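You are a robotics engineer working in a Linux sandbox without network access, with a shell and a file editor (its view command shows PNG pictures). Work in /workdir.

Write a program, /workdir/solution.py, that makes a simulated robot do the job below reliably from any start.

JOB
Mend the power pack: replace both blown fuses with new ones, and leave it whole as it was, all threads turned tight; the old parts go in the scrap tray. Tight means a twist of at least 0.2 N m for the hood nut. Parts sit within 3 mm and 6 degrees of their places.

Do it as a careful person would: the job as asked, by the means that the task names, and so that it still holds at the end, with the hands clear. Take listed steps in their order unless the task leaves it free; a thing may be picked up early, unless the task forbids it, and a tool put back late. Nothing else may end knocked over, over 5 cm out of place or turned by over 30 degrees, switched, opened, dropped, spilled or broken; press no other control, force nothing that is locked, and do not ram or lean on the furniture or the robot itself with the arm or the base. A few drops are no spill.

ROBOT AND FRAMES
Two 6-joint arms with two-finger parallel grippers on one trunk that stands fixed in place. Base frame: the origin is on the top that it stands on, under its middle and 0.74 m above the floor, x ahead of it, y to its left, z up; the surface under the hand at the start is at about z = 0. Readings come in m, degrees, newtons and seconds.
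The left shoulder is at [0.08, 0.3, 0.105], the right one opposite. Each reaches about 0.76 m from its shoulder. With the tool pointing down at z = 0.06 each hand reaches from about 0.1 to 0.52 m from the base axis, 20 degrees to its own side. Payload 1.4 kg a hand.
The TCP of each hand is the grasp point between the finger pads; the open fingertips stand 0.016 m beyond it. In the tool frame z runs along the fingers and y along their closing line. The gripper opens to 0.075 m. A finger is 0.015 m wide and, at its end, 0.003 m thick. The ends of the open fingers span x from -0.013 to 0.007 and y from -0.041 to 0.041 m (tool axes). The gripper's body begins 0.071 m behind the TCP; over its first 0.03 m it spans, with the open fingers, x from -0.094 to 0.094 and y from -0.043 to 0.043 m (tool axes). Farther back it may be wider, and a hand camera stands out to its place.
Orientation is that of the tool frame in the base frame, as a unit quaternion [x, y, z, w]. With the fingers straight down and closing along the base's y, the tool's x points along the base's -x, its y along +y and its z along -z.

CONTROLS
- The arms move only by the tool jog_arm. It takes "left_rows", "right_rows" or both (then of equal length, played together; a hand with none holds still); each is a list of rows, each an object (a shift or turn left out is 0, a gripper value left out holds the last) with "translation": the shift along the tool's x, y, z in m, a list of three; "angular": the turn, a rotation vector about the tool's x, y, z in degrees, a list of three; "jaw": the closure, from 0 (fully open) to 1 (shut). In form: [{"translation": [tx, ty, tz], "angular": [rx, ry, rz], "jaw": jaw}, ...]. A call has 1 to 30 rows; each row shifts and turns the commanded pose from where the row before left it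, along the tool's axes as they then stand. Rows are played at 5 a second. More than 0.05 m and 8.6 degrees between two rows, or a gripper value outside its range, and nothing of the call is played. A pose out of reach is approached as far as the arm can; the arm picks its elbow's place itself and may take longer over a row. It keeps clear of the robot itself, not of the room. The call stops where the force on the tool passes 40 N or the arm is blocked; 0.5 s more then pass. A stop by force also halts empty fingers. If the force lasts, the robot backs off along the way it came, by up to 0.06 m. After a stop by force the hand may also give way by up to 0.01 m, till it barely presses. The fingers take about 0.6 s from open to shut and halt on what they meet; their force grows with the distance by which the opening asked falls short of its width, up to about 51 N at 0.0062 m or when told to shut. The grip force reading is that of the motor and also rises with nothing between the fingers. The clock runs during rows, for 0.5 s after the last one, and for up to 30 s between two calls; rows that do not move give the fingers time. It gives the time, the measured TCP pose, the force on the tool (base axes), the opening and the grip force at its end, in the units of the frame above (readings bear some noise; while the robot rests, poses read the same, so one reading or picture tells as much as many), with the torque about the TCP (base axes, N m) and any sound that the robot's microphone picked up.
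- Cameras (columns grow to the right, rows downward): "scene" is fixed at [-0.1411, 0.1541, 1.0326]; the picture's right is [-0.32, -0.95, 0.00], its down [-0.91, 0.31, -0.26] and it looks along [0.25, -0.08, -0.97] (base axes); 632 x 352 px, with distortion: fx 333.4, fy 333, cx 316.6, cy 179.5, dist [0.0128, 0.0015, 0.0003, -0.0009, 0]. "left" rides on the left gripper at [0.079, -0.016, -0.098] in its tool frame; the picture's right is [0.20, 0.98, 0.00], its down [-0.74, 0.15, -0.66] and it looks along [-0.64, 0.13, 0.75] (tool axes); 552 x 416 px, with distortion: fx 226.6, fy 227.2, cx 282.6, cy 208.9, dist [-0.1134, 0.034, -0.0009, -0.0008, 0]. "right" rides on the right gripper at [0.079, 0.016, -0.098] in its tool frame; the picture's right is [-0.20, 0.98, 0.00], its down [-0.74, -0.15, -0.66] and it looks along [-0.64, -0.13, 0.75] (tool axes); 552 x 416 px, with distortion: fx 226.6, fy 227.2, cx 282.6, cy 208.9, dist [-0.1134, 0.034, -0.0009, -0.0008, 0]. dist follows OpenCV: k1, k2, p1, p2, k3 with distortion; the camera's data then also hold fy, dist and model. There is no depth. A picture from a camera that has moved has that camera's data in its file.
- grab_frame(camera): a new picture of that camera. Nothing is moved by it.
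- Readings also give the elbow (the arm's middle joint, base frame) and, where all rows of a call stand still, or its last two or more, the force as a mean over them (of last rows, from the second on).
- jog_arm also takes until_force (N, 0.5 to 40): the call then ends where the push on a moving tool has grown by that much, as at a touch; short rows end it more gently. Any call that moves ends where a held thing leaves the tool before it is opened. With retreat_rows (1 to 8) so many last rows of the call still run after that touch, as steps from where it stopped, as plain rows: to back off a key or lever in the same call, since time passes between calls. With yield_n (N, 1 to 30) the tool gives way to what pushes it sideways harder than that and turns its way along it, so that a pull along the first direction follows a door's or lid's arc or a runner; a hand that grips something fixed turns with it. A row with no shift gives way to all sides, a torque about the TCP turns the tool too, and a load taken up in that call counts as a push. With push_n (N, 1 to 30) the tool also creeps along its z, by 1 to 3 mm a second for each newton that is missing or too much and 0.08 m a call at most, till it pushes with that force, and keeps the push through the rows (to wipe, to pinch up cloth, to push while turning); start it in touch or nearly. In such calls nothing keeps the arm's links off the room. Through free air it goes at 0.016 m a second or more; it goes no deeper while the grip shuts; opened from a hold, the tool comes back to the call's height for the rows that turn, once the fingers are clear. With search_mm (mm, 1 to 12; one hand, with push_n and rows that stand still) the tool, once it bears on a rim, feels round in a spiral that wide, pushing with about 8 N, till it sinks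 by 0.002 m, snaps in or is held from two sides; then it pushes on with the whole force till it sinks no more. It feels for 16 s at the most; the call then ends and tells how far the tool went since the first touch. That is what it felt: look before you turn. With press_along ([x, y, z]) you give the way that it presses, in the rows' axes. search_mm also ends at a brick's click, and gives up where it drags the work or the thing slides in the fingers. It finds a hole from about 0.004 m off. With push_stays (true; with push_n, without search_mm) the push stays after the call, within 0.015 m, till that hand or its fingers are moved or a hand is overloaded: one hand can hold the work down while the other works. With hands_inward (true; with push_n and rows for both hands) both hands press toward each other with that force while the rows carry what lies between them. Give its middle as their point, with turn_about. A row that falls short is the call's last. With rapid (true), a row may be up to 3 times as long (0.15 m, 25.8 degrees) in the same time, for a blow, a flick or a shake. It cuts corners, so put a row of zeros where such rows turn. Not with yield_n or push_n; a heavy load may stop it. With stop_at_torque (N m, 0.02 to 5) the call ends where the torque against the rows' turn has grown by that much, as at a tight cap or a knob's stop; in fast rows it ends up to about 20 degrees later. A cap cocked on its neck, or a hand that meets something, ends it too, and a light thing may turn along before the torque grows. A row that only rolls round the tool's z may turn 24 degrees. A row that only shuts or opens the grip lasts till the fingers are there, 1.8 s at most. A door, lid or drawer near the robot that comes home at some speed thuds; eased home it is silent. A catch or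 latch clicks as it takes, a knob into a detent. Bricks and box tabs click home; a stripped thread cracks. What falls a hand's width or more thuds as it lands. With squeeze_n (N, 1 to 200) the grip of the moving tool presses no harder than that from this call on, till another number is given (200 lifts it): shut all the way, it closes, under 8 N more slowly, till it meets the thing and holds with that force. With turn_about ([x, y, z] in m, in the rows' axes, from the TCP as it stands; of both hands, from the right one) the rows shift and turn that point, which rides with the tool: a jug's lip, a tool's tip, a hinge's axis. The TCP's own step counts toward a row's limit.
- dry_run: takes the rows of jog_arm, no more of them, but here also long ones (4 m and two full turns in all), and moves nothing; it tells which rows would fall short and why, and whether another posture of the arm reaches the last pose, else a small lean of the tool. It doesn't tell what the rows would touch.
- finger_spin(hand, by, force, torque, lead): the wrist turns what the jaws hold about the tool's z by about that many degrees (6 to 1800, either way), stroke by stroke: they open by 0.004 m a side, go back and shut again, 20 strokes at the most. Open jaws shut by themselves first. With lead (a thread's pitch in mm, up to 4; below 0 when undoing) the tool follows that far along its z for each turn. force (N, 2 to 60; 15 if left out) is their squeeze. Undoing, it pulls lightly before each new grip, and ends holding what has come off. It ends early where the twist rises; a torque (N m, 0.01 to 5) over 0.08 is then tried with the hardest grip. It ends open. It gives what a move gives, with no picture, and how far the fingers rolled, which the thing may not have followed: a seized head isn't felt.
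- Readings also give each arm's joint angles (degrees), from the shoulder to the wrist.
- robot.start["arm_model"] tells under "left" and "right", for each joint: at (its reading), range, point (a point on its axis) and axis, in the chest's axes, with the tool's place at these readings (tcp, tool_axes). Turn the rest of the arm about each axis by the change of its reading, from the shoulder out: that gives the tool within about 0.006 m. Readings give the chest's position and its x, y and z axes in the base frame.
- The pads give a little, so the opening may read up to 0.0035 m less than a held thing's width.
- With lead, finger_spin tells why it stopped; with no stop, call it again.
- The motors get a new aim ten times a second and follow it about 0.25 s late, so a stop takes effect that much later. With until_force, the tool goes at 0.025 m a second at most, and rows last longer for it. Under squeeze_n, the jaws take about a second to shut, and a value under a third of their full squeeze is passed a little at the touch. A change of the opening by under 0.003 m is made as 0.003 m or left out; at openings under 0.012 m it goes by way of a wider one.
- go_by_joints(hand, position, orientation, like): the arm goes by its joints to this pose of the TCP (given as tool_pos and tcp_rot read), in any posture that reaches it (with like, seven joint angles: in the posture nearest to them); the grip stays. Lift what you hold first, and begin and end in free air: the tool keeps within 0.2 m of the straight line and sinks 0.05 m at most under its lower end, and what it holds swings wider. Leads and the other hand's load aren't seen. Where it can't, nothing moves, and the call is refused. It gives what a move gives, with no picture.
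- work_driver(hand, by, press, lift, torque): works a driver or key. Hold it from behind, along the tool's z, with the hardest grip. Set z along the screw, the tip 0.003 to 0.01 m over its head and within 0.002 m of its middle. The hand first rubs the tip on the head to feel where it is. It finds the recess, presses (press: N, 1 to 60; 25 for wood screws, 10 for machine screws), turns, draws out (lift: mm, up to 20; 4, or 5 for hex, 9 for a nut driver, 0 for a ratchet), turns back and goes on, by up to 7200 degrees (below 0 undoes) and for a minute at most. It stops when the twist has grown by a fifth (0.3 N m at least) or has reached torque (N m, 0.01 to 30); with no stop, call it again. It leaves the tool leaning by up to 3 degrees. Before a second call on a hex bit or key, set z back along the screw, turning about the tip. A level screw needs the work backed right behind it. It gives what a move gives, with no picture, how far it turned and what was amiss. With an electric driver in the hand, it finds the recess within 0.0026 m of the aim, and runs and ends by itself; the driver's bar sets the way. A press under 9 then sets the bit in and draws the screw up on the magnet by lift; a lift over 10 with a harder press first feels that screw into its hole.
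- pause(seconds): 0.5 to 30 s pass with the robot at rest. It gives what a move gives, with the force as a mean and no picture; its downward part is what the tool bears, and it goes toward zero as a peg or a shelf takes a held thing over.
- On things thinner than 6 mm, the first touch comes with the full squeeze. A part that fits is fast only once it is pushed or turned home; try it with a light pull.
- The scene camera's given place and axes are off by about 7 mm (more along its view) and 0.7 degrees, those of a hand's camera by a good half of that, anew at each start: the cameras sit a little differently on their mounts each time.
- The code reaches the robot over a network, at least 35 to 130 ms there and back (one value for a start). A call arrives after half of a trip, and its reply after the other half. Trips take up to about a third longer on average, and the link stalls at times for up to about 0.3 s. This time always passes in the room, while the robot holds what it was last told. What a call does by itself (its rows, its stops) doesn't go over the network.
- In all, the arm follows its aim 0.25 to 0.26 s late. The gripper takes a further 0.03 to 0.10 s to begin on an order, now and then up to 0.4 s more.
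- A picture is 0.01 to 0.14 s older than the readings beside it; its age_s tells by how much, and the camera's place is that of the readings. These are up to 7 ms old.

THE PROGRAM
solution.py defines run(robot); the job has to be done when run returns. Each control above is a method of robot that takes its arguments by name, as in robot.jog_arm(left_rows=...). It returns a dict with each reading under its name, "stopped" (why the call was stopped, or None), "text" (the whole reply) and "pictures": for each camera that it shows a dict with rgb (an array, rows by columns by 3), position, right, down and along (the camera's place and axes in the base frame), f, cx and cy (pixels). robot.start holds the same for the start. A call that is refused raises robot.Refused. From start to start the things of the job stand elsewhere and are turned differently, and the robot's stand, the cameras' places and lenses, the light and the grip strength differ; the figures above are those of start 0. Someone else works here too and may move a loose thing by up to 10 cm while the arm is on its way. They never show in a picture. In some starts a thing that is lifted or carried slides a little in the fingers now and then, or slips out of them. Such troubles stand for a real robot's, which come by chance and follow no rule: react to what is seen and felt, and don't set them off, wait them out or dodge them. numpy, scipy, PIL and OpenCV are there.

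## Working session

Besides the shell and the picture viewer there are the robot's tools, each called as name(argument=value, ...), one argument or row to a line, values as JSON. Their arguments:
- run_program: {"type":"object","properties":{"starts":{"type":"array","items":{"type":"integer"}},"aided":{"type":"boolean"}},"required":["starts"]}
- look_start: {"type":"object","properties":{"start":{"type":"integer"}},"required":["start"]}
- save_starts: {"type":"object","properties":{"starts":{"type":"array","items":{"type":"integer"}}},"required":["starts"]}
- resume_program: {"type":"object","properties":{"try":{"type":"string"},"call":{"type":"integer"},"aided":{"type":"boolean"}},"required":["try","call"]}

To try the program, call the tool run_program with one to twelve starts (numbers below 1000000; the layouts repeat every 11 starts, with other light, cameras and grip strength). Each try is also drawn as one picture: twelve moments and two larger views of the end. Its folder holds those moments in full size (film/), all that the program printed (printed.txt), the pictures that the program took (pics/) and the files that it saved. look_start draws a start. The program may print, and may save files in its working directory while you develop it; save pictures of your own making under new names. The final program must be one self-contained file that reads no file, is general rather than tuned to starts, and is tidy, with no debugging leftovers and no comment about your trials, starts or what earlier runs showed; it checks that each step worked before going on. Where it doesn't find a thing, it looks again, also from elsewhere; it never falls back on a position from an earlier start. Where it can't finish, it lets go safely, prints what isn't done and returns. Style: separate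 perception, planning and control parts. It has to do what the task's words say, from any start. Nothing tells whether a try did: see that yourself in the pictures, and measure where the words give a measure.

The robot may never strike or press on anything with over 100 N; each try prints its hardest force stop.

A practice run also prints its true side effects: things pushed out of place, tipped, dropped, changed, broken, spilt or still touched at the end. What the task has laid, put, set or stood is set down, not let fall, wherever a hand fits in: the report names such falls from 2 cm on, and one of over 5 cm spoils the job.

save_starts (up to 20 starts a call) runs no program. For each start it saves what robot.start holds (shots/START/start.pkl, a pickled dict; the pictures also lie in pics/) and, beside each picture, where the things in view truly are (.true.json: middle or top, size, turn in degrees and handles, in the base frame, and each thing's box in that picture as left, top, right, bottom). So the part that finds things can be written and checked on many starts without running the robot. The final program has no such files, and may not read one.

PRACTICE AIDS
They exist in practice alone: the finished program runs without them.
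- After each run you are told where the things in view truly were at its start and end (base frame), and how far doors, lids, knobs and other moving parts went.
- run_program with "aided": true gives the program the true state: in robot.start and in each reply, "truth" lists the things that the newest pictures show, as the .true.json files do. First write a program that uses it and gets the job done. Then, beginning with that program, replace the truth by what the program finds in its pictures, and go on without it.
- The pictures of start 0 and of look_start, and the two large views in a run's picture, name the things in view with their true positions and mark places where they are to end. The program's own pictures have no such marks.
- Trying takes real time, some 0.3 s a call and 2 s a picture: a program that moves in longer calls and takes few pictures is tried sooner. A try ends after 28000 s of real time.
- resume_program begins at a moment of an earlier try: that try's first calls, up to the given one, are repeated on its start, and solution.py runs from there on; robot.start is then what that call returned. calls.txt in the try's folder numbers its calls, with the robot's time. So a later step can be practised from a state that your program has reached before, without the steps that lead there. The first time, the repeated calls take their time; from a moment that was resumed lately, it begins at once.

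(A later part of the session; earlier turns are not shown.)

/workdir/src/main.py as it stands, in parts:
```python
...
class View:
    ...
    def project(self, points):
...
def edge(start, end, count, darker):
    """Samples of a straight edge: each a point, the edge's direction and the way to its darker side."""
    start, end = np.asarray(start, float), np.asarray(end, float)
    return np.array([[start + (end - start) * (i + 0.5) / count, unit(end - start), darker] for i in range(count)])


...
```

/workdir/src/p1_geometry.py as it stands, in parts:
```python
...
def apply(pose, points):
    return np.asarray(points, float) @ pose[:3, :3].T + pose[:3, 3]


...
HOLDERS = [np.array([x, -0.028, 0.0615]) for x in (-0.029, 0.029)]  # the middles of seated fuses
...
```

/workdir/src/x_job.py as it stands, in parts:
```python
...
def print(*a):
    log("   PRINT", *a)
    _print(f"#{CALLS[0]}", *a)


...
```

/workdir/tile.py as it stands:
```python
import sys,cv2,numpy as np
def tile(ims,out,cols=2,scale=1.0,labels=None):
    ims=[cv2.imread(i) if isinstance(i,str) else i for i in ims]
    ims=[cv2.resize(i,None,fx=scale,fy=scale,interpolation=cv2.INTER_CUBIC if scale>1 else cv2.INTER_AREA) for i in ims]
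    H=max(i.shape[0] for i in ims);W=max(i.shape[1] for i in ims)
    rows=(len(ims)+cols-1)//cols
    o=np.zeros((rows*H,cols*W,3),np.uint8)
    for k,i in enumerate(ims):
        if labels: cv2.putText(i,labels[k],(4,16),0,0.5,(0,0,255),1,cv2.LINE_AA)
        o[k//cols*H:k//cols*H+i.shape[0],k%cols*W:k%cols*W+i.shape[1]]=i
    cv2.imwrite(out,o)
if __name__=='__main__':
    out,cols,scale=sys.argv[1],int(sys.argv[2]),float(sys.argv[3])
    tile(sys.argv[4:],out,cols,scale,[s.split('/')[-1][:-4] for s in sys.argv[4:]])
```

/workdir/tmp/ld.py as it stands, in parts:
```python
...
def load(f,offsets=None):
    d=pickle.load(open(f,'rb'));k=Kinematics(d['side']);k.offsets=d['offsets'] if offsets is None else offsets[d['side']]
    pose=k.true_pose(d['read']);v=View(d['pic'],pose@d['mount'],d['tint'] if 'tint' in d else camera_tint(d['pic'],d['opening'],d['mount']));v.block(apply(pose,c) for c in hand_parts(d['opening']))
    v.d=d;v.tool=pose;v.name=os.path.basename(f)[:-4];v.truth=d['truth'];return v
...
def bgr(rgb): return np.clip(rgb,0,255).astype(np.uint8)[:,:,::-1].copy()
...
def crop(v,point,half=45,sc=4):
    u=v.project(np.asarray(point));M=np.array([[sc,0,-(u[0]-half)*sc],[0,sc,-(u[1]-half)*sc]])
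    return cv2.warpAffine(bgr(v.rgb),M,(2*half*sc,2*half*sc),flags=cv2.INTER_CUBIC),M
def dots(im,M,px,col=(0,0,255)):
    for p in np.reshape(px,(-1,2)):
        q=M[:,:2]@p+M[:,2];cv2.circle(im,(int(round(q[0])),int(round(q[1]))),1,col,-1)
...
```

```bash
cd /workdir/src; cat p5_job.py
```

```text
# ======================================================================================
# The job
# ======================================================================================

ATTEMPTS = 8
HOOD_LIFT = 0.063
NUT_SEATS = [frame((*stud[:2], NUT_SEATED)) for stud in STUDS]
FUSE_SEATS = [frame(holder) for holder in HOLDERS]


class Job:
    def __init__(self, robot):
        self.robot = robot
        self.arms = [Arm(robot, side) for side in ("left", "right")]
        self.hood = Thing("hood")
        self.nuts, self.blown, self.new = ([Thing(kind), Thing(kind)] for kind in ("nut", "blown fuse", "new fuse"))
        self.world = World(things=[self.hood, *self.nuts, *self.blown, *self.new])
        self.views = []  # of the first look round
        self.tours = 0

    def steps(self):
        """All that is to be done, as (what, how, with which thing)."""
        def twice(what, how, things):
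            return [(what.format(which), how, thing) for which, thing in zip(("first", "second"), things)]

        return [("draw the hands back", self.draw_back),
                ("find the pack", self.find_pack),
                ("find the tray and the new fuses", self.map_table),
                *twice("take the {} nut off", self.remove_nut, self.nuts),
                ("take the hood off", self.open_pack),
                *twice("put the {} blown fuse in the tray", self.scrap_fuse, self.blown),
                *twice("fit the {} new fuse", self.fit_fuse, self.new),
                ("put the hood back", self.fit_hood),
                *twice("screw the {} nut tight", self.fit_nut, self.nuts)]

    def attempt(self, what, how, *things):
        """Does one step, starting it afresh from wherever things are after a trouble. Returns whether it got done."""
        for failures in range(ATTEMPTS):
            try:
                if failures:
                    self.get_clear()
                how(*things)
                return True
            except (Trouble, self.robot.Refused) as trouble:
                print(f"Trying to {what}: {trouble}.")
        return False

    # ---- moving ----------------------------------------------------------------------

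    def arm_of(self, kinematics):
        return next(arm for arm in self.arms if arm.kinematics is kinematics)

    def arm_near(self, pose):
        return min(self.arms, key=lambda arm: apart(pose, frame(arm.kinematics.base)))

    def withdraw(self, arm):
        home = station(arm.kinematics, *HOME)
        if apart(arm.pose, home) > 0.03 and not arm.go(home, self.world):
            raise Trouble(f"the {arm.side} hand finds no way back")

    def try_to_go(self, arm, goal, opening=None, then=()):
        """Takes one hand to a goal, with the other one out of its way. Returns whether there was a way."""
        if goal is None:
            return False
        self.withdraw(next(other for other in self.arms if other is not arm))
        return arm.go(goal, self.world, opening, then)

    def hover(self, arm, tool, height, opening=None):
        """Takes a hand to above a pose on the pack."""
        if not self.try_to_go(arm, within_reach(arm.kinematics, shifted(tool, height * Z)), opening):
            raise Trouble(f"the {arm.side} hand finds no way to the pack")

    def get_clear(self):
        """Lets go of what is mounted and lifts the hands out of where they were at work."""
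        for arm in self.arms:
            arm.stop_pressing()
            if arm.is_shut and arm.held is None:
                arm.release(arm.opening + 0.012)
            rise = min(HOOD_LIFT, LOOKOUT_HEIGHT + 0.017 * (arm.held is self.hood) - arm.pose[2, 3])
            if rise > 0.01:
                arm.move(within_reach(arm.kinematics, shifted(arm.pose, rise * Z)), step=0.008)

    def draw_back(self):
        for arm in self.arms:
            arm.leave_start()

    def finish(self):
        for arm in self.arms:
            if arm.held is not None:
                self.park(arm)
            self.withdraw(arm)

    def let_go(self):
        """Lowers what is still held onto whatever is under it."""
        for arm in self.arms:
            if arm.held is not None:
                arm.press(shifted(arm.pose, (HEIGHT_AT_REST[arm.held.kind] - arm.held.pose[2, 3] - 0.007) * Z), until_force=6)
                arm.stop_pressing()
                arm.release(arm.opening + 0.012)
                arm.back_off(0.05)

    # ---- looking ---------------------------------------------------------------------

    def find_pack(self):
        """Looks round, finds the pack and measures the joints' offsets on it."""
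        shots, sightings = [], []
        aside = (0, 12, -12, 22, -22)[self.tours % 5]
        self.tours += 1
        for arm, (bearing, radius, spin) in itertools.product(self.arms, TOUR):
            if self.try_to_go(arm, station(arm.kinematics, bearing + aside / 2, radius, spin - aside), FULL_OPENING):
                shots.append((arm, arm.read, arm.look()))
        pack = find_pack([view for _, _, view in shots])
        if pack is None:
            raise Trouble("the pack is not in sight")
        self.note_closed_pack(pack)
        for arm in reversed(self.arms):
            for pose in pack_lookouts(arm.kinematics, pack):
                if self.try_to_go(arm, pose):
                    shots.append((arm, arm.read, arm.look()))
                    hood = find_hood(shots[-1][2], pack, radius=0.05)
                    if hood is not None:
                        sightings.append((arm.kinematics, arm.read, inverse(hood) @ arm.pose))
            if sum(kinematics is arm.kinematics for kinematics, _, _ in sightings) < 2:
                raise Trouble(f"the {arm.side} camera doesn't make out the hood")
        self.note_closed_pack(calibrate_joints(sightings, pack))
        for arm, read, view in shots:
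            view.pose = arm.kinematics.true_pose(read) @ arm.mount
        self.views = [view for _, _, view in shots]

    def note_closed_pack(self, pose):
        """Its front is taken to face the robot till it is open. The hood's x points away from the arm that lifts it."""
        world = self.world
        world.pack = aligned(pose, level((0, 0, 0), -90))
        world.mount(self.hood, inverse(world.pack) @ facing(self.arm_near(pose).kinematics, pose) @ HALF_TURN)
        for nut, seat in zip(self.nuts, NUT_SEATS):
            world.mount(nut, seat)

    def map_table(self):
        world = self.world
        world.table = TableMap([view.behind(world.screens()) for view in self.views])
        world.leaflet = world.table.find_leaflet()
        score, rest = max((find_slab(view.behind(world.screens()), woodenness, REST_HALF, REST_BASE, view.eye, 0.2)
                           for view in self.views), key=lambda found: found[0])
        world.rest = rest if score > 0.72 else None
        if not world.sees_tray(self.views):
            self.search(world.pack, "tray", world.sees_tray)
        for fuse in self.new:
            fuse.pose = world.pack
            if not world.sees(fuse, self.views):
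                self.search_for(fuse)

    def search(self, near, what, sees):
        """Looks over the table with both hands' cameras, beginning near a pose, till a view shows what is sought."""
        for kinematics, pose in lookouts([arm.kinematics for arm in self.arms], near):
            arm = self.arm_of(kinematics)
            if self.try_to_go(arm, pose) and sees([arm.look()]):
                return
        raise Trouble(f"the {what} is nowhere to be seen")

    def search_for(self, thing):
        thing.place = None
        self.search(thing.pose, thing.kind, lambda views: self.world.sees(thing, views))

    def look_at_pack(self, arm):
        """A view, and the pack's pose as this arm has it in this posture."""
        world, known = self.world, self.world.pack
        for by in (0, 0.015 * Z, 0.02 * X, -0.04 * X):
            if np.any(by):
                arm.move(within_reach(arm.kinematics, shifted(arm.pose, by)))
            view = arm.look()
            pose = world.sight_pack(view)
            if pose is None:
                pose = world.sight_pack(view, far=True)
            if pose is not None and apart(pose, known) < 0.015:
                return view, pose
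            if pose is not None:
                raise Trouble("the pack has been moved")
        self.get_clear()
        self.search(known, "pack", lambda views: world.sight_pack(views[0], far=True) is not None)
        raise Trouble(f"the {arm.side} camera didn't make out the pack")

    def slide_of_held(self, arm, view):
        """Measures where the held thing is in the fingers. Returns by how much that has changed."""
        thing = arm.held
        if thing.kind == "hood":
            pose = find_hood(view, thing.pose, radius=0.015, turns=4)
        else:
            along_pads = np.abs(arm.hold[0, :3].round())
            pose, share = best_fit(view, thing.kind, thing.pose, (*0.003 * along_pads, 0, 0, 0), along_pads)
            pose = pose if share > 0.35 else None
        if pose is None:
            return np.inf
        slide = np.linalg.norm(pose[:3, 3] - thing.pose[:3, 3])
        arm.carry(thing, inverse(arm.pose) @ pose, arm.is_square)
        return slide

    # ---- picking up and setting down -------------------------------------------------

    def approach(self, thing, arms):
        """Takes a hand to just short of a loose thing, for the best grasp that can be reached."""
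        for some in (arms, [arm for arm in self.arms if arm not in arms]):
            for _, _, kinematics, grasp in plan_grasps(self.world, thing, [arm.kinematics for arm in some])[:30]:
                arm, tool = self.arm_of(kinematics), grasp.tool(thing)
                if self.try_to_go(arm, backed_off(kinematics, tool, 0.05), grasp.opening, then=[tool]):
                    return arm, grasp
        raise Trouble(f"no hand gets at the {thing.kind}")

    def close_in(self, arm, grasp, thing):
        """Comes down on a thing in stages, looking at each. Returns whether it is still where the grasp was planned."""
        planned = thing.pose
        for distance in (0.025, 0.01, None):
            if not self.world.sees(thing, [arm.look()], 0.13):
                thing.place = None
                return False
            if np.linalg.norm(thing.pose[:3, 3] - planned[:3, 3]) > 0.009 or np.linalg.norm(turn_between(planned, thing.pose)) > 15:
                return False
            if distance is not None:
                goal = grasp.tool(thing) @ frame(-distance * Z)
                arm.move(goal, step=0.008)
                arm.settle(goal)
        return True

    def pick_up(self, thing, arms):
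        """Picks up a loose thing, with one of these arms if they can. Returns the arm."""
        for _ in range(ATTEMPTS):
            if thing.place is None:
                self.search_for(thing)
            if thing.place == "pack":
                raise Trouble(f"the {thing.kind} sits on the pack")
            arm, grasp = self.approach(thing, arms)
            if self.close_in(arm, grasp, thing):
                break
            arm.back_off(0.04)
        else:
            raise Trouble(f"the {thing.kind} isn't where it was seen")
        tool = grasp.tool(thing)
        if thing.kind == "hood":
            arm.move(tool)
        else:
            thing.pose = shifted(thing.pose, (arm.touch(tool) - grasp.standoff) * Z)
        self.take_hold(arm, grasp, thing)
        arm.back_off(0.04)
        return arm

    def take_hold(self, arm, grasp, thing):
        arm.grip(NutWork.SQUEEZE if thing.kind == "nut" else 200)
        check_width(arm, grasp.width, thing.kind)
        arm.carry(thing, grasp.hold(thing, arm.pose), grasp.is_square(thing.kind))
        self.slide_of_held(arm, arm.look())

    def set_down(self, arm, places, surface, still_there=lambda: True):
        """Sets the held thing down at the best of these places, unless a last look from above speaks against it."""
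        thing, world = arm.held, self.world
        opening = arm.opening + 0.012
        for tool in plan_set_downs(world, arm.kinematics, thing, arm.hold, opening, places)[:30]:
            if self.try_to_go(arm, backed_off(arm.kinematics, tool, 0.05), then=[tool]):
                break
        else:
            raise Trouble(f"there is no place for the {thing.kind}")
        if not still_there():
            return
        arm.move(shifted(tool, 0.012 * Z))
        if arm.touch(tool) > 0.008:
            raise Trouble(f"something is in the way of the {thing.kind}")
        arm.release(opening, surface)
        thing.pose = levelled(thing.pose, world.surfaces()[surface][0][2, 3] + HEIGHT_AT_REST[thing.kind])
        arm.back_off(0.05)
        if not world.sees(thing, [arm.look()], 0.13):
            self.search_for(thing)

    def park(self, arm, taker=None):
        """Sets the held thing down on the table, within reach of the arm that is to take it from there."""
        self.set_down(arm, table_places(self.world, arm.held, arm.kinematics, (taker or arm).kinematics), "table")

    def fetch(self, thing, arms, square=True):
        """Gets a loose thing into one of these hands, by way of the table if the first grasp won't do. Returns the arm."""
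        for _ in range(ATTEMPTS):
            arm = next((arm for arm in self.arms if arm.held is thing), None) or self.pick_up(thing, arms)
            if arm in arms and (arm.is_square or not square):
                return arm
            self.park(arm, arm if arm in arms else arms[0])
        raise Trouble(f"there is no good grasp of the {thing.kind}")

    def put_aside(self, thing, arm):
        for _ in range(ATTEMPTS):
            if thing.place == "table":
                return
            self.park(self.fetch(thing, [arm], square=False))
        raise Trouble(f"the {thing.kind} doesn't stay on the table")

    # ---- taking the pack apart -------------------------------------------------------

    def remove_nut(self, nut):
        arm = self.arm_near(self.world.pack @ nut.seat)
        if nut.place == "pack":
            self.get_round_nut(arm, nut).undo()
            arm.back_off(0.02)
        self.put_aside(nut, arm)

    def get_round_nut(self, arm, nut):
        """Brings the open fingers down on both sides of a nut on its stud."""
        yaw = arm.kinematics.bearing(nut.pose)
        self.hover(arm, NutWork(arm, nut, nut.pose[:3, 3]).tool(yaw), 0.025, NutWork.OPENING)
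        view, pack = self.look_at_pack(arm)
        pose, share = fit_shape(view, "nut", pack @ inverse(self.world.pack) @ nut.pose, ON_THE_LEVEL)
        if share < 0.4:
            nut.place = None
            raise Trouble("the nut isn't on its stud")
        nut.pose = levelled(pose, nut.pose[2, 3])
        work = NutWork(arm, nut, nut.pose[:3, 3])
        arm.move(work.tool(yaw, 0.002), step=0.008)
        return work

    def remove_hood(self):
        """Ends with a look at the open pack from where the hood is held over it, and returns that."""
        hood, world = self.hood, self.world
        arm = self.arm_near(world.pack)
        if hood.place == "pack":
            self.hover(arm, HOOD_GRASP.tool(hood), 0.03, HOOD_GRASP.opening)
            hood.pose = self.look_at_pack(arm)[1] @ hood.seat
            arm.move(HOOD_GRASP.tool(hood), step=0.008)
            arm.settle(HOOD_GRASP.tool(hood), tolerance=0.001)
            self.take_hold(arm, HOOD_GRASP, hood)
            arm.move(shifted(arm.pose, HOOD_LIFT * Z), step=0.007)
            self.slide_of_held(arm, arm.look())
        self.put_aside(hood, arm)
        self.hover(arm, HOOD_GRASP.tool(Thing("hood", world.pack @ hood.seat)), 0.045, FULL_OPENING)
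        return self.look_at_pack(arm)

    def open_pack(self):
        """The clips tell which side is the pack's front."""
        view, pack = self.remove_hood()
        if clips_seen(view, pack @ HALF_TURN) > clips_seen(view, pack):
            self.world.turn_pack_round()
        for fuse, seat in zip(self.blown, FUSE_SEATS):
            self.world.mount(fuse, seat)

    def scrap_fuse(self, fuse):
        world = self.world
        arm = self.arm_near(world.tray)
        if fuse.place == "pack":
            self.pull_fuse(arm, fuse)
        for _ in range(ATTEMPTS):
            if fuse.place == "tray":
                return
            self.fetch(fuse, [arm], square=False)
            self.set_down(arm, tray_places(world, fuse), "tray", lambda: self.tray_unmoved(arm))
        raise Trouble("the blown fuse doesn't get into the tray")

    def pull_fuse(self, arm, fuse):
        self.hover(arm, ClipWork(arm, fuse.pose).tool(), 0.03, ClipWork.OPENING)
        goal = ClipWork(arm, self.look_at_pack(arm)[1] @ fuse.seat).tool(up=0.013)
        arm.move(goal, step=0.008)
        arm.settle(goal)
        ClipWork(arm, self.look_at_pack(arm)[1] @ fuse.seat).pull(fuse)

    def tray_unmoved(self, arm):
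        known = self.world.tray
        if not self.world.sees_tray([arm.look()]):
            self.search(known, "tray", self.world.sees_tray)
            return False
        return apart(known, self.world.tray) < 0.008 and np.linalg.norm(turn_between(known, self.world.tray)) < 10

    # ---- putting it together again ---------------------------------------------------

    def fit_fuse(self, fuse):
        world = self.world
        if fuse.place != "pack":
            arm = self.fetch(fuse, self.arms)
            fuse.seat = min(world.free_seats(FUSE_SEATS, fuse), key=lambda seat: apart(world.pack @ seat, frame(arm.kinematics.base)))
            self.insert_fuse(arm, fuse)
        else:
            arm = self.arm_near(fuse.pose)
            self.hover(arm, ClipWork(arm, fuse.pose).tool(), 0.03, ClipWork.OPENING)
        view, pack = self.look_at_pack(arm)
        if not shows_new_fuse(view, pack @ fuse.seat):
            fuse.place = None
            raise Trouble("the new fuse isn't in its holder")

    def insert_fuse(self, arm, fuse):
        self.hover(arm, ClipWork(arm, self.world.pack @ fuse.seat).ready(), 0.02)
        for _ in range(3):
            for _ in range(2):
                view, pack = self.look_at_pack(arm)
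                if 0.002 < self.slide_of_held(arm, view) < np.inf:
                    arm.is_square = False
                    raise Trouble("the fuse has slid in the fingers")
                work = ClipWork(arm, pack @ fuse.seat)
                arm.move(work.ready(), step=0.008)
                arm.settle(work.ready())
            if work.push_in():
                arm.release(work.OPENING)
                self.world.mount(fuse, fuse.seat)
                return arm.back_off(0.025)
        arm.is_square = False
        raise Trouble("the fuse doesn't go into its clips")

    def fit_hood(self):
        hood = self.hood
        arm = self.arm_near(self.world.pack)
        seat = self.remove_hood()[1] @ hood.seat
        seat = levelled(seat, seat[2, 3])
        self.fetch(hood, [arm])
        self.hover(arm, seat @ inverse(arm.hold), HOOD_LIFT)
        for radius, angle in [(0, 0)] + [(0.002, angle) for angle in range(0, 360, 60)]:
            for height in (HOOD_LIFT, 0.017)[radius > 0:]:
                if self.slide_of_held(arm, arm.look()) == np.inf:
                    raise Trouble("the hood can't be made out in the fingers")
                tool = shifted(seat, radius * heading(angle)) @ inverse(arm.hold)
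                arm.move(shifted(tool, height * Z), step=0.007)
                arm.settle(shifted(tool, height * Z))
            arm.press(shifted(tool, -0.004 * Z))
            if arm.pose[2, 3] < tool[2, 3] + 0.003:
                break
        else:
            raise Trouble("the hood doesn't go over the studs")
        arm.stop_pressing()
        arm.release(HOOD_GRASP.opening)
        self.world.mount(hood, hood.seat)
        arm.back_off(0.04)
        seen = self.look_at_pack(arm)[1]
        if seen[2, 3] - seat[2, 3] > 0.003 or tilt_of(seen) > 3:
            raise Trouble("the hood doesn't sit flat")

    def fit_nut(self, nut):
        arm = self.arm_near(self.world.pack @ nut.seat)
        if nut.place == "pack":
            work = self.get_round_nut(arm, nut)
            work.regrip(work.high, work.SQUEEZE)
        else:
            work = self.set_on_stud(arm, nut)
        if not work.do_up():
            work.undo()
            raise Trouble("the nut jammed short of its seat")
        arm.back_off(0.025)

    def set_on_stud(self, arm, nut):
        world = self.world
        self.fetch(nut, [arm])
        seat = min(world.free_seats(NUT_SEATS, nut), key=lambda seat: apart(seat, nut.seat))
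        on_stud = levelled(world.pack @ seat, NUT_FREE)
        tool = level(on_stud[:3, 3], arm.kinematics.bearing(on_stud) + 180 + 30) @ inverse(arm.hold)
        self.hover(arm, tool, 0.03)
        view, pack = self.look_at_pack(arm)
        if self.slide_of_held(arm, view) > 0.0012:
            arm.is_square = False
            raise Trouble("the nut has slid in the fingers")
        stud = levelled(seat, STUD_TOP)
        tip, share = fit_shape(view, "stud", pack @ stud, (0.0015, 0.0015, 0, 0, 0, 0), reaches=(3, 2, 1.5))
        stud = inverse(pack) @ tip if share > 0.4 else stud
        arm.move(shifted(tool, 0.012 * Z), step=0.008)
        tip = self.look_at_pack(arm)[1] @ stud
        work = NutWork(arm, nut, tip[:3, 3] + (NUT_FREE - STUD_TOP) * Z)
        work.start_thread()
        return work


def run(robot):
    job = Job(robot)
    steps = job.steps()
    while steps and job.attempt(*steps[0]):
        steps.pop(0)
    if not job.attempt("get the hands clear", job.finish):
        job.attempt("let go", job.let_go)
    print("Not done: " + "; ".join(step[0] for step in steps) if steps else "The power pack is mended.")
```

```bash
cd /workdir/src; cat dev_wrap.py x_job.py rs.sh build.py; cd ../tmp; cat ld.py t29.py lg.py sh.py; ls /workdir /workdir/runs | tail -60
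```

```text
# ---------------------------------------------------------------- development wrapper
import glob, os, pickle, time, traceback
np.set_printoptions(precision=4, suppress=True, linewidth=200)
CALLS = [0]
TRUTH = [None]
STEP_START = [0]


def log(*a):
    with open("log.txt", "a") as f:
        f.write(" ".join(map(str, a)) + "\n")


def P(pose):
    if pose is None:
        return "None"
    return "(%.1f %.1f %.1f | yaw %.1f tilt %.1f)" % (*(pose[:3, 3] * 1e3), yaw_of(pose), min(tilt_of(pose), 180 - tilt_of(pose)))


class Proxy:
    def __init__(self, robot):
        self._r = robot
        self.start, self.Refused = robot.start, robot.Refused
        TRUTH[0] = robot.start.get("truth")

    def __getattr__(self, name):
        def call(**kw):
            r = getattr(self._r, name)(**kw)
            CALLS[0] += 1
            if CALLS[0] > STEP_START[0] + 170:
                raise RuntimeError("too many calls in this step")
            self.last = r
            if r.get("truth") is not None:
                TRUTH[0] = r["truth"]
            if name == "dry_run" and "fall short" in r["text"]:
                log("   dry:", r["text"][:110])
            return r
        return call


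_play, _look = Arm.play, Arm.look


def play(self, aims, opening=None, **options):
    import sys
    names, f = [], sys._getframe(1)
    while f is not None and len(names) < 4:
        if not f.f_code.co_name.startswith(("<", "_wrapped")):
            names.append(f.f_code.co_name)
        f = f.f_back
    try:
        return _play(self, aims, opening, **options)
    finally:
        r, s = self.robot.last, self.side
        f1 = lambda v: " ".join("%.1f" % x for x in v)
        p = self.pose
        log(f"#{CALLS[0]} {s[0]} {'<'.join(names[:3])} {len(aims)} ({f1(p[:3, 3] * 1e3)} y{wrapped(yaw_of(p) - 180):.0f} t{180 - tilt_of(p):.1f}) lag", f1((aims[-1][:3, 3] - self.read[:3, 3]) * 1e3),
            "/ %.1f" % turn_between(self.read, aims[-1])[2], "Fz", r[s + "_force"][2], "Tz", r[s + "_ft_torque"][2], "w%.1f g%.0f" % (self.opening * 1e3, r[s + "_grasp_force"]),
            r["stopped"] or "", r.get("heard", ""))


def look(self):
    import sys
    view = _look(self)
    r = self.robot.last
    tag = sys._getframe(1).f_code.co_name
    view.truth, view.name = r.get("truth"), f"{CALLS[0]:03d}_{self.side[0]}_{tag}"
    pickle.dump({"pic": r["pictures"][self.side], "truth": r.get("truth"), "side": self.side, "read": self.read, "mount": self.mount,
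                 "offsets": self.kinematics.offsets.copy(), "opening": self.opening, "tint": self.tint, "pose": self.pose,
                 "held": None if self.held is None else self.held.kind, "hold": self.hold}, open(view.name + ".pkl", "wb"))
    log("   look", view.name)
    return view


Arm.play, Arm.look = play, look


def traced(owner, name, show=lambda out: out):
    inner = owner[name] if isinstance(owner, dict) else getattr(owner, name)

    def _wrapped(*a, **k):
        t = time.process_time()
        out = inner(*a, **k)
        log(f"   {name} ->", show(out), "%.2fs" % (time.process_time() - t))
        return out
    if isinstance(owner, dict):
        owner[name] = _wrapped
    else:
        setattr(owner, name, _wrapped)


for _n in ("find_hood", "find_board", "calibrate_joints"):
    traced(globals(), _n, P)


def dump_state(state, name):
    class Out(pickle.Pickler):
        def persistent_id(self, o):
            if isinstance(o, Proxy):
                return "robot"
            if isinstance(o, type) and globals().get(o.__name__) is o and o.__module__ == Proxy.__module__:
                return o.__name__
    with open(name, "wb") as f:
        Out(f).dump(state)


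def load_state(name, robot):
    class In(pickle.Unpickler):
        def persistent_load(self, key):
            return robot if key == "robot" else globals()[key]
    return In(open(name, "rb")).load()
ATTEMPTS = 3
_print = print


def print(*a):
    log("   PRINT", *a)
    _print(f"#{CALLS[0]}", *a)


RESUME = None
_fs, _bf = fit_shape, best_fit


def best_fit(view, kind, guess, *a, **k):
    import sys
    out = _bf(view, kind, guess, *a, **k)
    if not sys._getframe(1).f_code.co_name.startswith(("<", "find_small")):
        log("   best_fit", kind, "moved", ((inverse(guess) @ out[0])[:3, 3] * 1e3).round(1), "%.2f" % out[1])
    return out


def fit_shape(view, kind, guess, *a, **k):
    import sys
    out = _fs(view, kind, guess, *a, **k)
    if not sys._getframe(1).f_code.co_name.startswith(("<", "find_small")):
        log("   fit_shape", kind, "moved", ((inverse(guess) @ out[0])[:3, 3] * 1e3).round(1), "%.2f" % out[1])
    return out


traced(Job, "slide_of_held", lambda o: "%.1f" % (o * 1e3))
traced(NutWork, "do_up")
traced(ClipWork, "push_in")
_sees = World.sees


def sees(self, thing, views, radius=None):
    ok = _sees(self, thing, views, radius)
    log("   sees", thing.kind, ok, thing.place, P(thing.pose))
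    return ok


World.sees = sees
traced(World, "sees_tray")
traced(Job, "approach", lambda o: (o[0].side, o[1]))
traced(Arm, "touch", lambda o: "%.1f" % (o * 1e3))


def show_truth():
    if TRUTH[0]:
        log("   TRUTH", *["%s%s%s/%s" % (o["name"].replace("power pack ", "").replace(" ", ""), [round(x * 1e3) for x in o["centre"]], o["yaw"], o["tilt"])
                          for o in TRUTH[0] if "centre" in o and "leaflet" not in o["name"]])


def run(robot):
    robot = Proxy(robot)
    first = 0
    if RESUME:
        job, first, CALLS[0] = load_state(RESUME, robot)
    else:
        job = Job(robot)
    try:
        for i, (what, how, *things) in enumerate(job.steps()):
            if i < first:
                continue
            views, job.views = job.views, job.views if i < 3 else []
            dump_state((job, i, CALLS[0]), f"step{i}_{CALLS[0]}.p")
            job.views = views
            STEP_START[0] = CALLS[0]
            log("=====", i, what, "call", CALLS[0])
            ok = job.attempt(what, how, *things)
            show_truth()
            if not ok:
                print("FAILED", i, what)
                return
        job.attempt("finish", job.finish)
        print("done", CALLS[0])
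    except Exception:
        print("step", i, traceback.format_exc()[-300:])
#!/bin/bash
# usage: rs.sh RUN STEP   (no args: no resume)
cd /workdir/src
if [ -z "$1" ]; then sed -i 's|^RESUME = .*|RESUME = None|' x_job.py; else f=$(ls /workdir/runs/$1*/step$2_*.p | tail -1); echo $f; sed -i "s|^RESUME = .*|RESUME = '$f'|" x_job.py; fi
python3 build.py x_job.py
import glob,sys,os
os.chdir('/workdir/src')
s=''.join(open(f).read() for f in sorted(glob.glob('p[0-9]_*.py'))).rstrip()+'\n'
open('main.py','w').write(s)
if 'final' in sys.argv: open('/workdir/solution.py','w').write(s)
elif len(sys.argv)>1: open('/workdir/solution.py','w').write(s+open('dev_wrap.py').read()+'\n'+open(sys.argv[1]).read())
import sys,time,json,glob,pickle,os; sys.path.insert(0,'/workdir/src'); sys.path.insert(0,'/workdir')
from main import *
from tile import tile
np.set_printoptions(precision=4,suppress=True,linewidth=170)
def P(pose):
    if pose is None: return "None"
    return "(%.1f %.1f %.1f | yaw %.1f tilt %.1f)" % (*(pose[:3, 3] * 1e3), yaw_of(pose), min(tilt_of(pose), 180 - tilt_of(pose)))
def load(f,offsets=None):
    d=pickle.load(open(f,'rb'));k=Kinematics(d['side']);k.offsets=d['offsets'] if offsets is None else offsets[d['side']]
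    pose=k.true_pose(d['read']);v=View(d['pic'],pose@d['mount'],d['tint'] if 'tint' in d else camera_tint(d['pic'],d['opening'],d['mount']));v.block(apply(pose,c) for c in hand_parts(d['opening']))
    v.d=d;v.tool=pose;v.name=os.path.basename(f)[:-4];v.truth=d['truth'];return v
def survey_views(run,cal=True):
    pack,off=pickle.load(open(run+'/calib.p','rb'))
    return pack,[load(f,off if cal else {'left':np.zeros(6),'right':np.zeros(6)}) for f in sorted(glob.glob(run+'/*_run.pkl'))]
def bgr(rgb): return np.clip(rgb,0,255).astype(np.uint8)[:,:,::-1].copy()
def truth(v,name):
    return [level(t['centre'],t['yaw']) for t in v.truth if t['name']==name and 'centre' in t]
TP=level((0.135,-0.06,0),-90)
def truth_in(v,name,pack): return [pack@inverse(TP)@t for t in truth(v,name)]
def crop(v,point,half=45,sc=4):
    u=v.project(np.asarray(point));M=np.array([[sc,0,-(u[0]-half)*sc],[0,sc,-(u[1]-half)*sc]])
    return cv2.warpAffine(bgr(v.rgb),M,(2*half*sc,2*half*sc),flags=cv2.INTER_CUBIC),M
def dots(im,M,px,col=(0,0,255)):
    for p in np.reshape(px,(-1,2)):
        q=M[:,:2]@p+M[:,2];cv2.circle(im,(int(round(q[0])),int(round(q[1]))),1,col,-1)
def true_world(vs,pack):
    w=World(pack=pack);w.things.append(Thing('hood',pack));fs={}
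    for v in vs:
        for t in truth_in(v,'scrap tray',pack): w.tray=shifted(t,-t[2,3]*Z)
        for t in truth_in(v,'fuse rest',pack): w.rest=shifted(t,-t[2,3]*Z)
        for t in truth_in(v,'power pack leaflet',pack): w.leaflet=shifted(t,-t[2,3]*Z)@frame((0,-0.096,0))
        for t in truth_in(v,'new fuse',pack): fs[tuple(t[:3,3].round(3))]=t
    w.fuses=list(fs.values());return w
def rel(a,b):
    if a is None: return 'None'
    d=inverse(b)@a;return '(%5.1f %5.1f %5.1f %5.1f)'%(*(d[:3,3]*1e3),(yaw_of(d)+90)%180-90)
from ld import *
import main
class Refused(Exception): pass
class In(pickle.Unpickler):
    def persistent_load(self,key): return None if key=='robot' else getattr(main,key)
def state(f): return In(open(glob.glob('/workdir/runs/'+f)[0],'rb')).load()[0]
if __name__=='__main__':
    job=state('039_start7/step6*');w=job.world;ims=[]
    for n in sorted(glob.glob('/workdir/runs/039_start7/*tray_unmoved.pkl'))[:2]:
        v=load(n).behind(w.screens());plan=Plan.around(np.array([0.19,0.155,0.011]),0.12,0.001);rgb,seen=plan.lay_out(v)
        ims+=[bgr(rgb*(0.4+0.6*seen[...,None])),np.dstack([(redness(rgb)*255).astype(np.uint8)]*3)]
    print(P(w.tray));tile(ims,'a.png',4,1)
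# usage: lg.py RUN_start from to [exclude-regex]
import sys,re,glob
f=glob.glob('/workdir/runs/'+sys.argv[1].replace(':','_start')+'/log.txt')[0];a,b=int(sys.argv[2]),int(sys.argv[3]);n=0
ex=sys.argv[4] if len(sys.argv)>4 else r'settle<|dry:|look \d|TRUTH|slide_of'
for l in open(f):
    m=re.match(r'#(\d+)|   look (\d+)',l)
    if m: n=int(m.group(1) or m.group(2))
    if a<=n<=b and not re.search(ex,l):
        l=re.sub(r'stopped in row.*?: (.{22}).*',r'STOP \1',l.rstrip());l=re.sub(r' \d+\.\d\ds$','',l)
        l=l.replace('press<move<','mv<').replace('go<try_to_go<','go<').replace('press<','').replace('<insert_fuse','').replace(' | yaw',' y').replace(' tilt ',' t').replace('   ',' ')
        print(l[:150])
# usage: sh.py run cols scale crop(x0,y0,x1,y1)|- prefixes...
from ld import *
run=glob.glob('/workdir/runs/'+sys.argv[1]+'*')[0];c=eval(sys.argv[4]) if sys.argv[4]!='-' else (0,0,552,416)
fs=[f for n in sys.argv[5:] for f in sorted(glob.glob(f'{run}/{n}*.pkl'))]
tile([bgr(load(f).rgb)[c[1]:c[3],c[0]:c[2]].copy() for f in fs],'/workdir/tmp/a.png',int(sys.argv[2]),float(sys.argv[3]),[os.path.basename(f)[:-4] for f in fs])
007_start0
007_start5
007_start6
007_start8
008_start6
009_start6
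010_start6
011_start6
012_start6
013_start6
014_start6
015_start6
016_start6
017_start0
017_start5
017_start6
018_start6
019_start6
020_start6
021_start6
022_start6
023_start6
024_start6
025_start6
026_start6
027_start6
028_start1
028_start10
029_start11
029_start12
029_start13
029_start14
029_start15
029_start16
029_start17
029_start18
029_start19
029_start20
029_start21
030_start6
031_start6
032_start6
033_start6
034_start6
035_start6
036_start6
037_start6
038_start6
039_start4
039_start7
040_start0
040_start1
040_start10
040_start2
040_start3
040_start4
040_start5
040_start7
040_start8
040_start9
```

```bash
cd /workdir/tmp; cat > t40.py <<'E'
from ld import *
fs=[]
for s,ns in {0:(224,230),1:(222,229,253,277),2:(230,),3:(218,244,264),7:(228,298),8:(230,),10:(225,366)}.items():
    for n in ns: fs+=glob.glob(f'/workdir/runs/040_start{s}/{n}_*.pkl')
tile([bgr(load(f).rgb) for f in fs],'a.png',4,0.8,[f.split('/')[3][4:]+' '+os.path.basename(f)[:5] for f in fs])
E
python3 t40.py; python3 - <<'E'
import pickle
b=pickle.load(open('/workdir/tmp/boardviews.p','rb'));print(len(b),b[0])
E
```

```text
116 ('/workdir/runs/040_start0/200_r_look_at_pack.pkl', array([[-1.33985336e-02,  9.99910210e-01,  2.25827719e-04,
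         1.32942427e-01],
       [-9.99908222e-01, -1.33980531e-02, -2.00975922e-03,
        -5.70390443e-02],
       [-2.00655311e-03, -2.52734819e-04,  9.99997955e-01,
         6.31887162e-04],
       [ 0.00000000e+00,  0.00000000e+00,  0.00000000e+00,
         1.00000000e+00]]))
```

View /workdir/tmp/a.png

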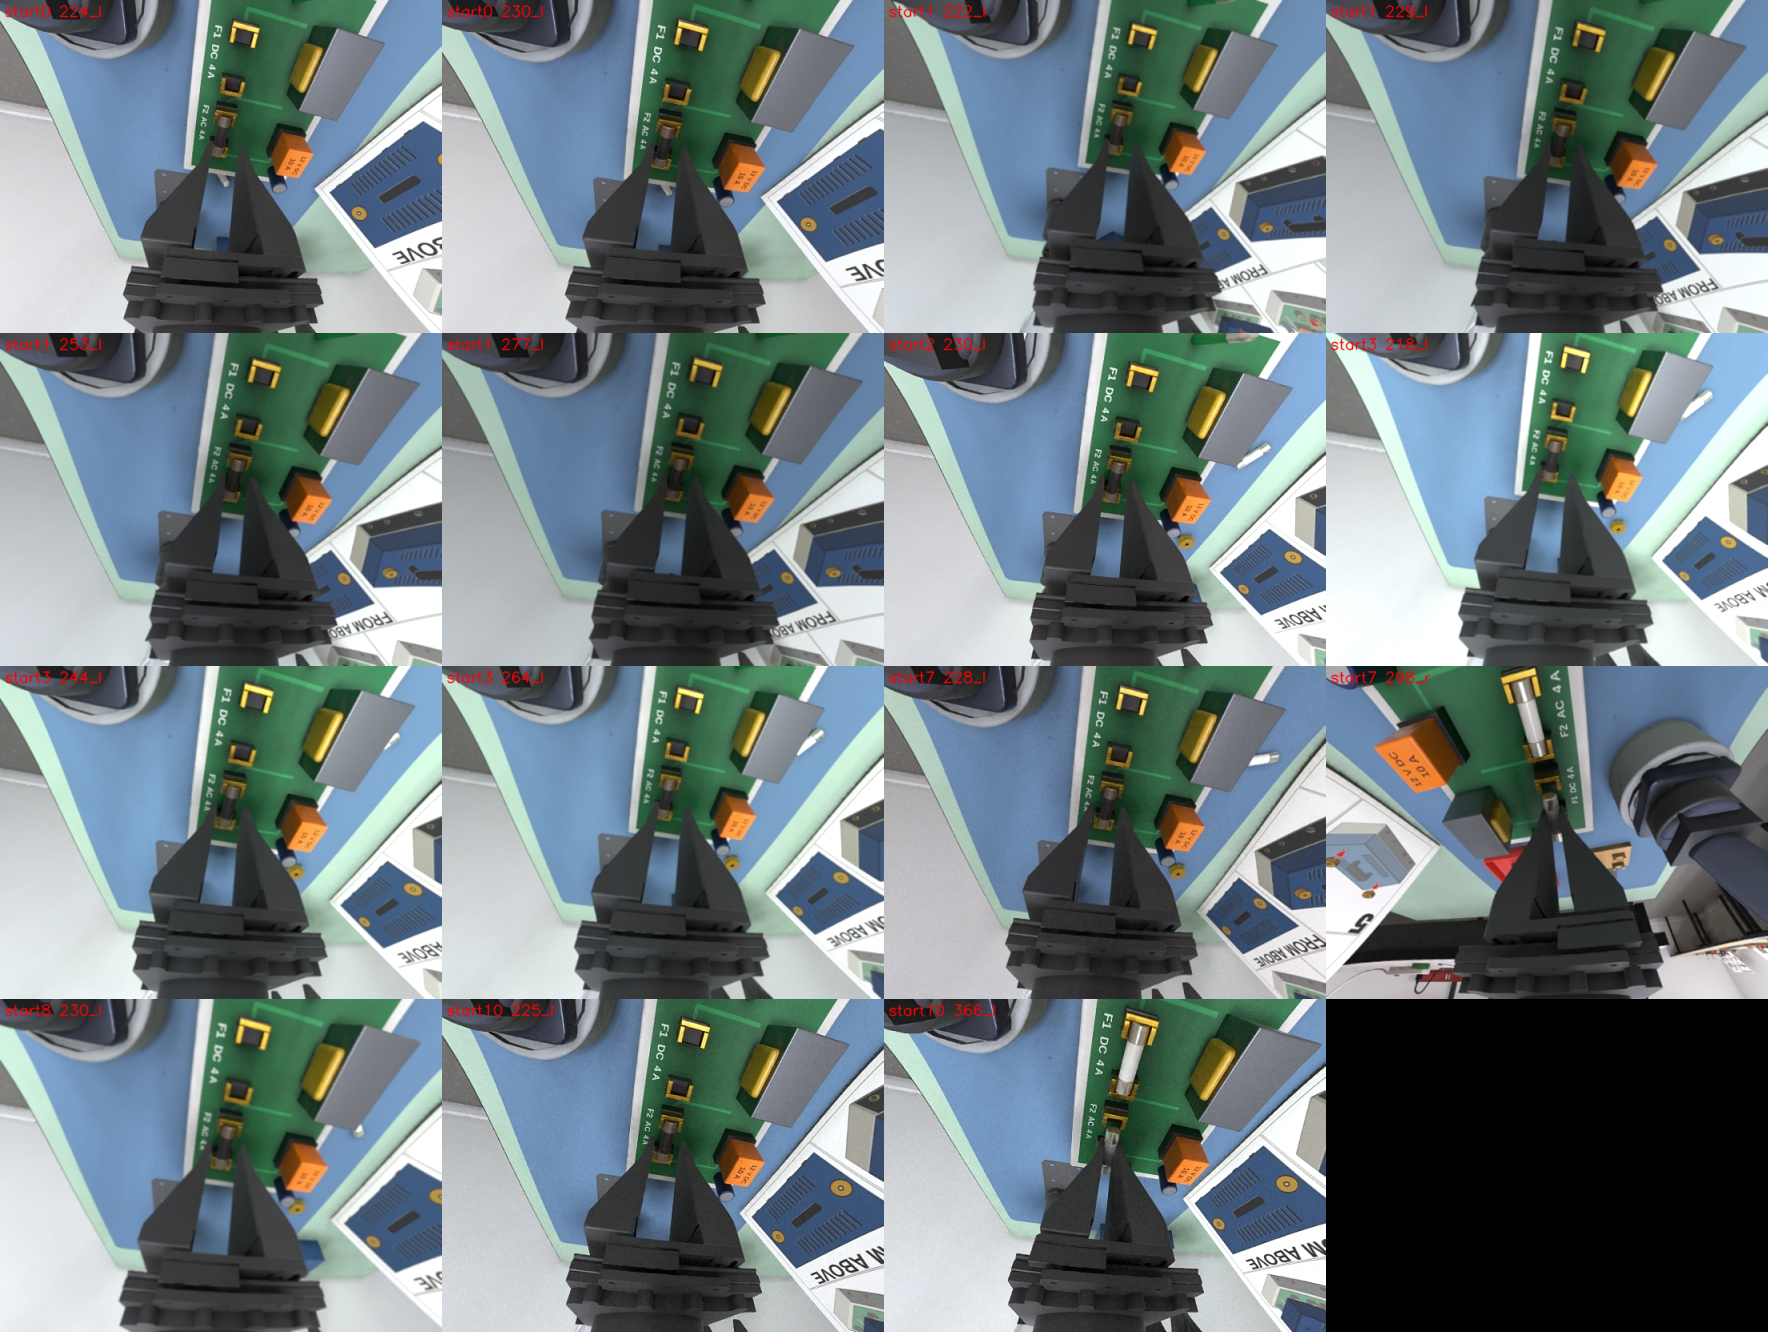

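```bash
cd /workdir/tmp; cat > t41.py <<'E'
from ld import *
b=pickle.load(open('boardviews.p','rb'))
def clip_edges():
    top,e=0.063,[]
    for holder,end in itertools.product(HOLDERS,(1,-1)):
        at=lambda x,y:(holder[0]+end*x,holder[1]+y,top)
        e+=[edge(at(0.0227,-0.007),at(0.0227,0.007),6,end*X),edge(at(0.0195,-0.0045),at(0.0195,0.0045),4,-end*X)]
        for s in (1,-1):
            e+=[edge(at(0.012,s*0.0083),at(0.0217,s*0.0083),4,s*Y),edge(at(0.012,s*0.0055),at(0.0185,s*0.0055),3,-s*Y),edge(at(0.011,s*0.0062),at(0.011,s*0.0076),1,-end*X)]
    return np.concatenate(e)
if __name__=='__main__':
  ims=[]
  for f,p in b[3::13]:
    v=load(f);im,M=crop(v,apply(p,(0,-0.028,0.063)),half=90,sc=3);dots(im,M,v.project(apply(p,clip_edges()[:,0])));ims.append(im)
  tile(ims,'a.png',3,1)
E
python3 t41.py
```

```text
(no output)
```

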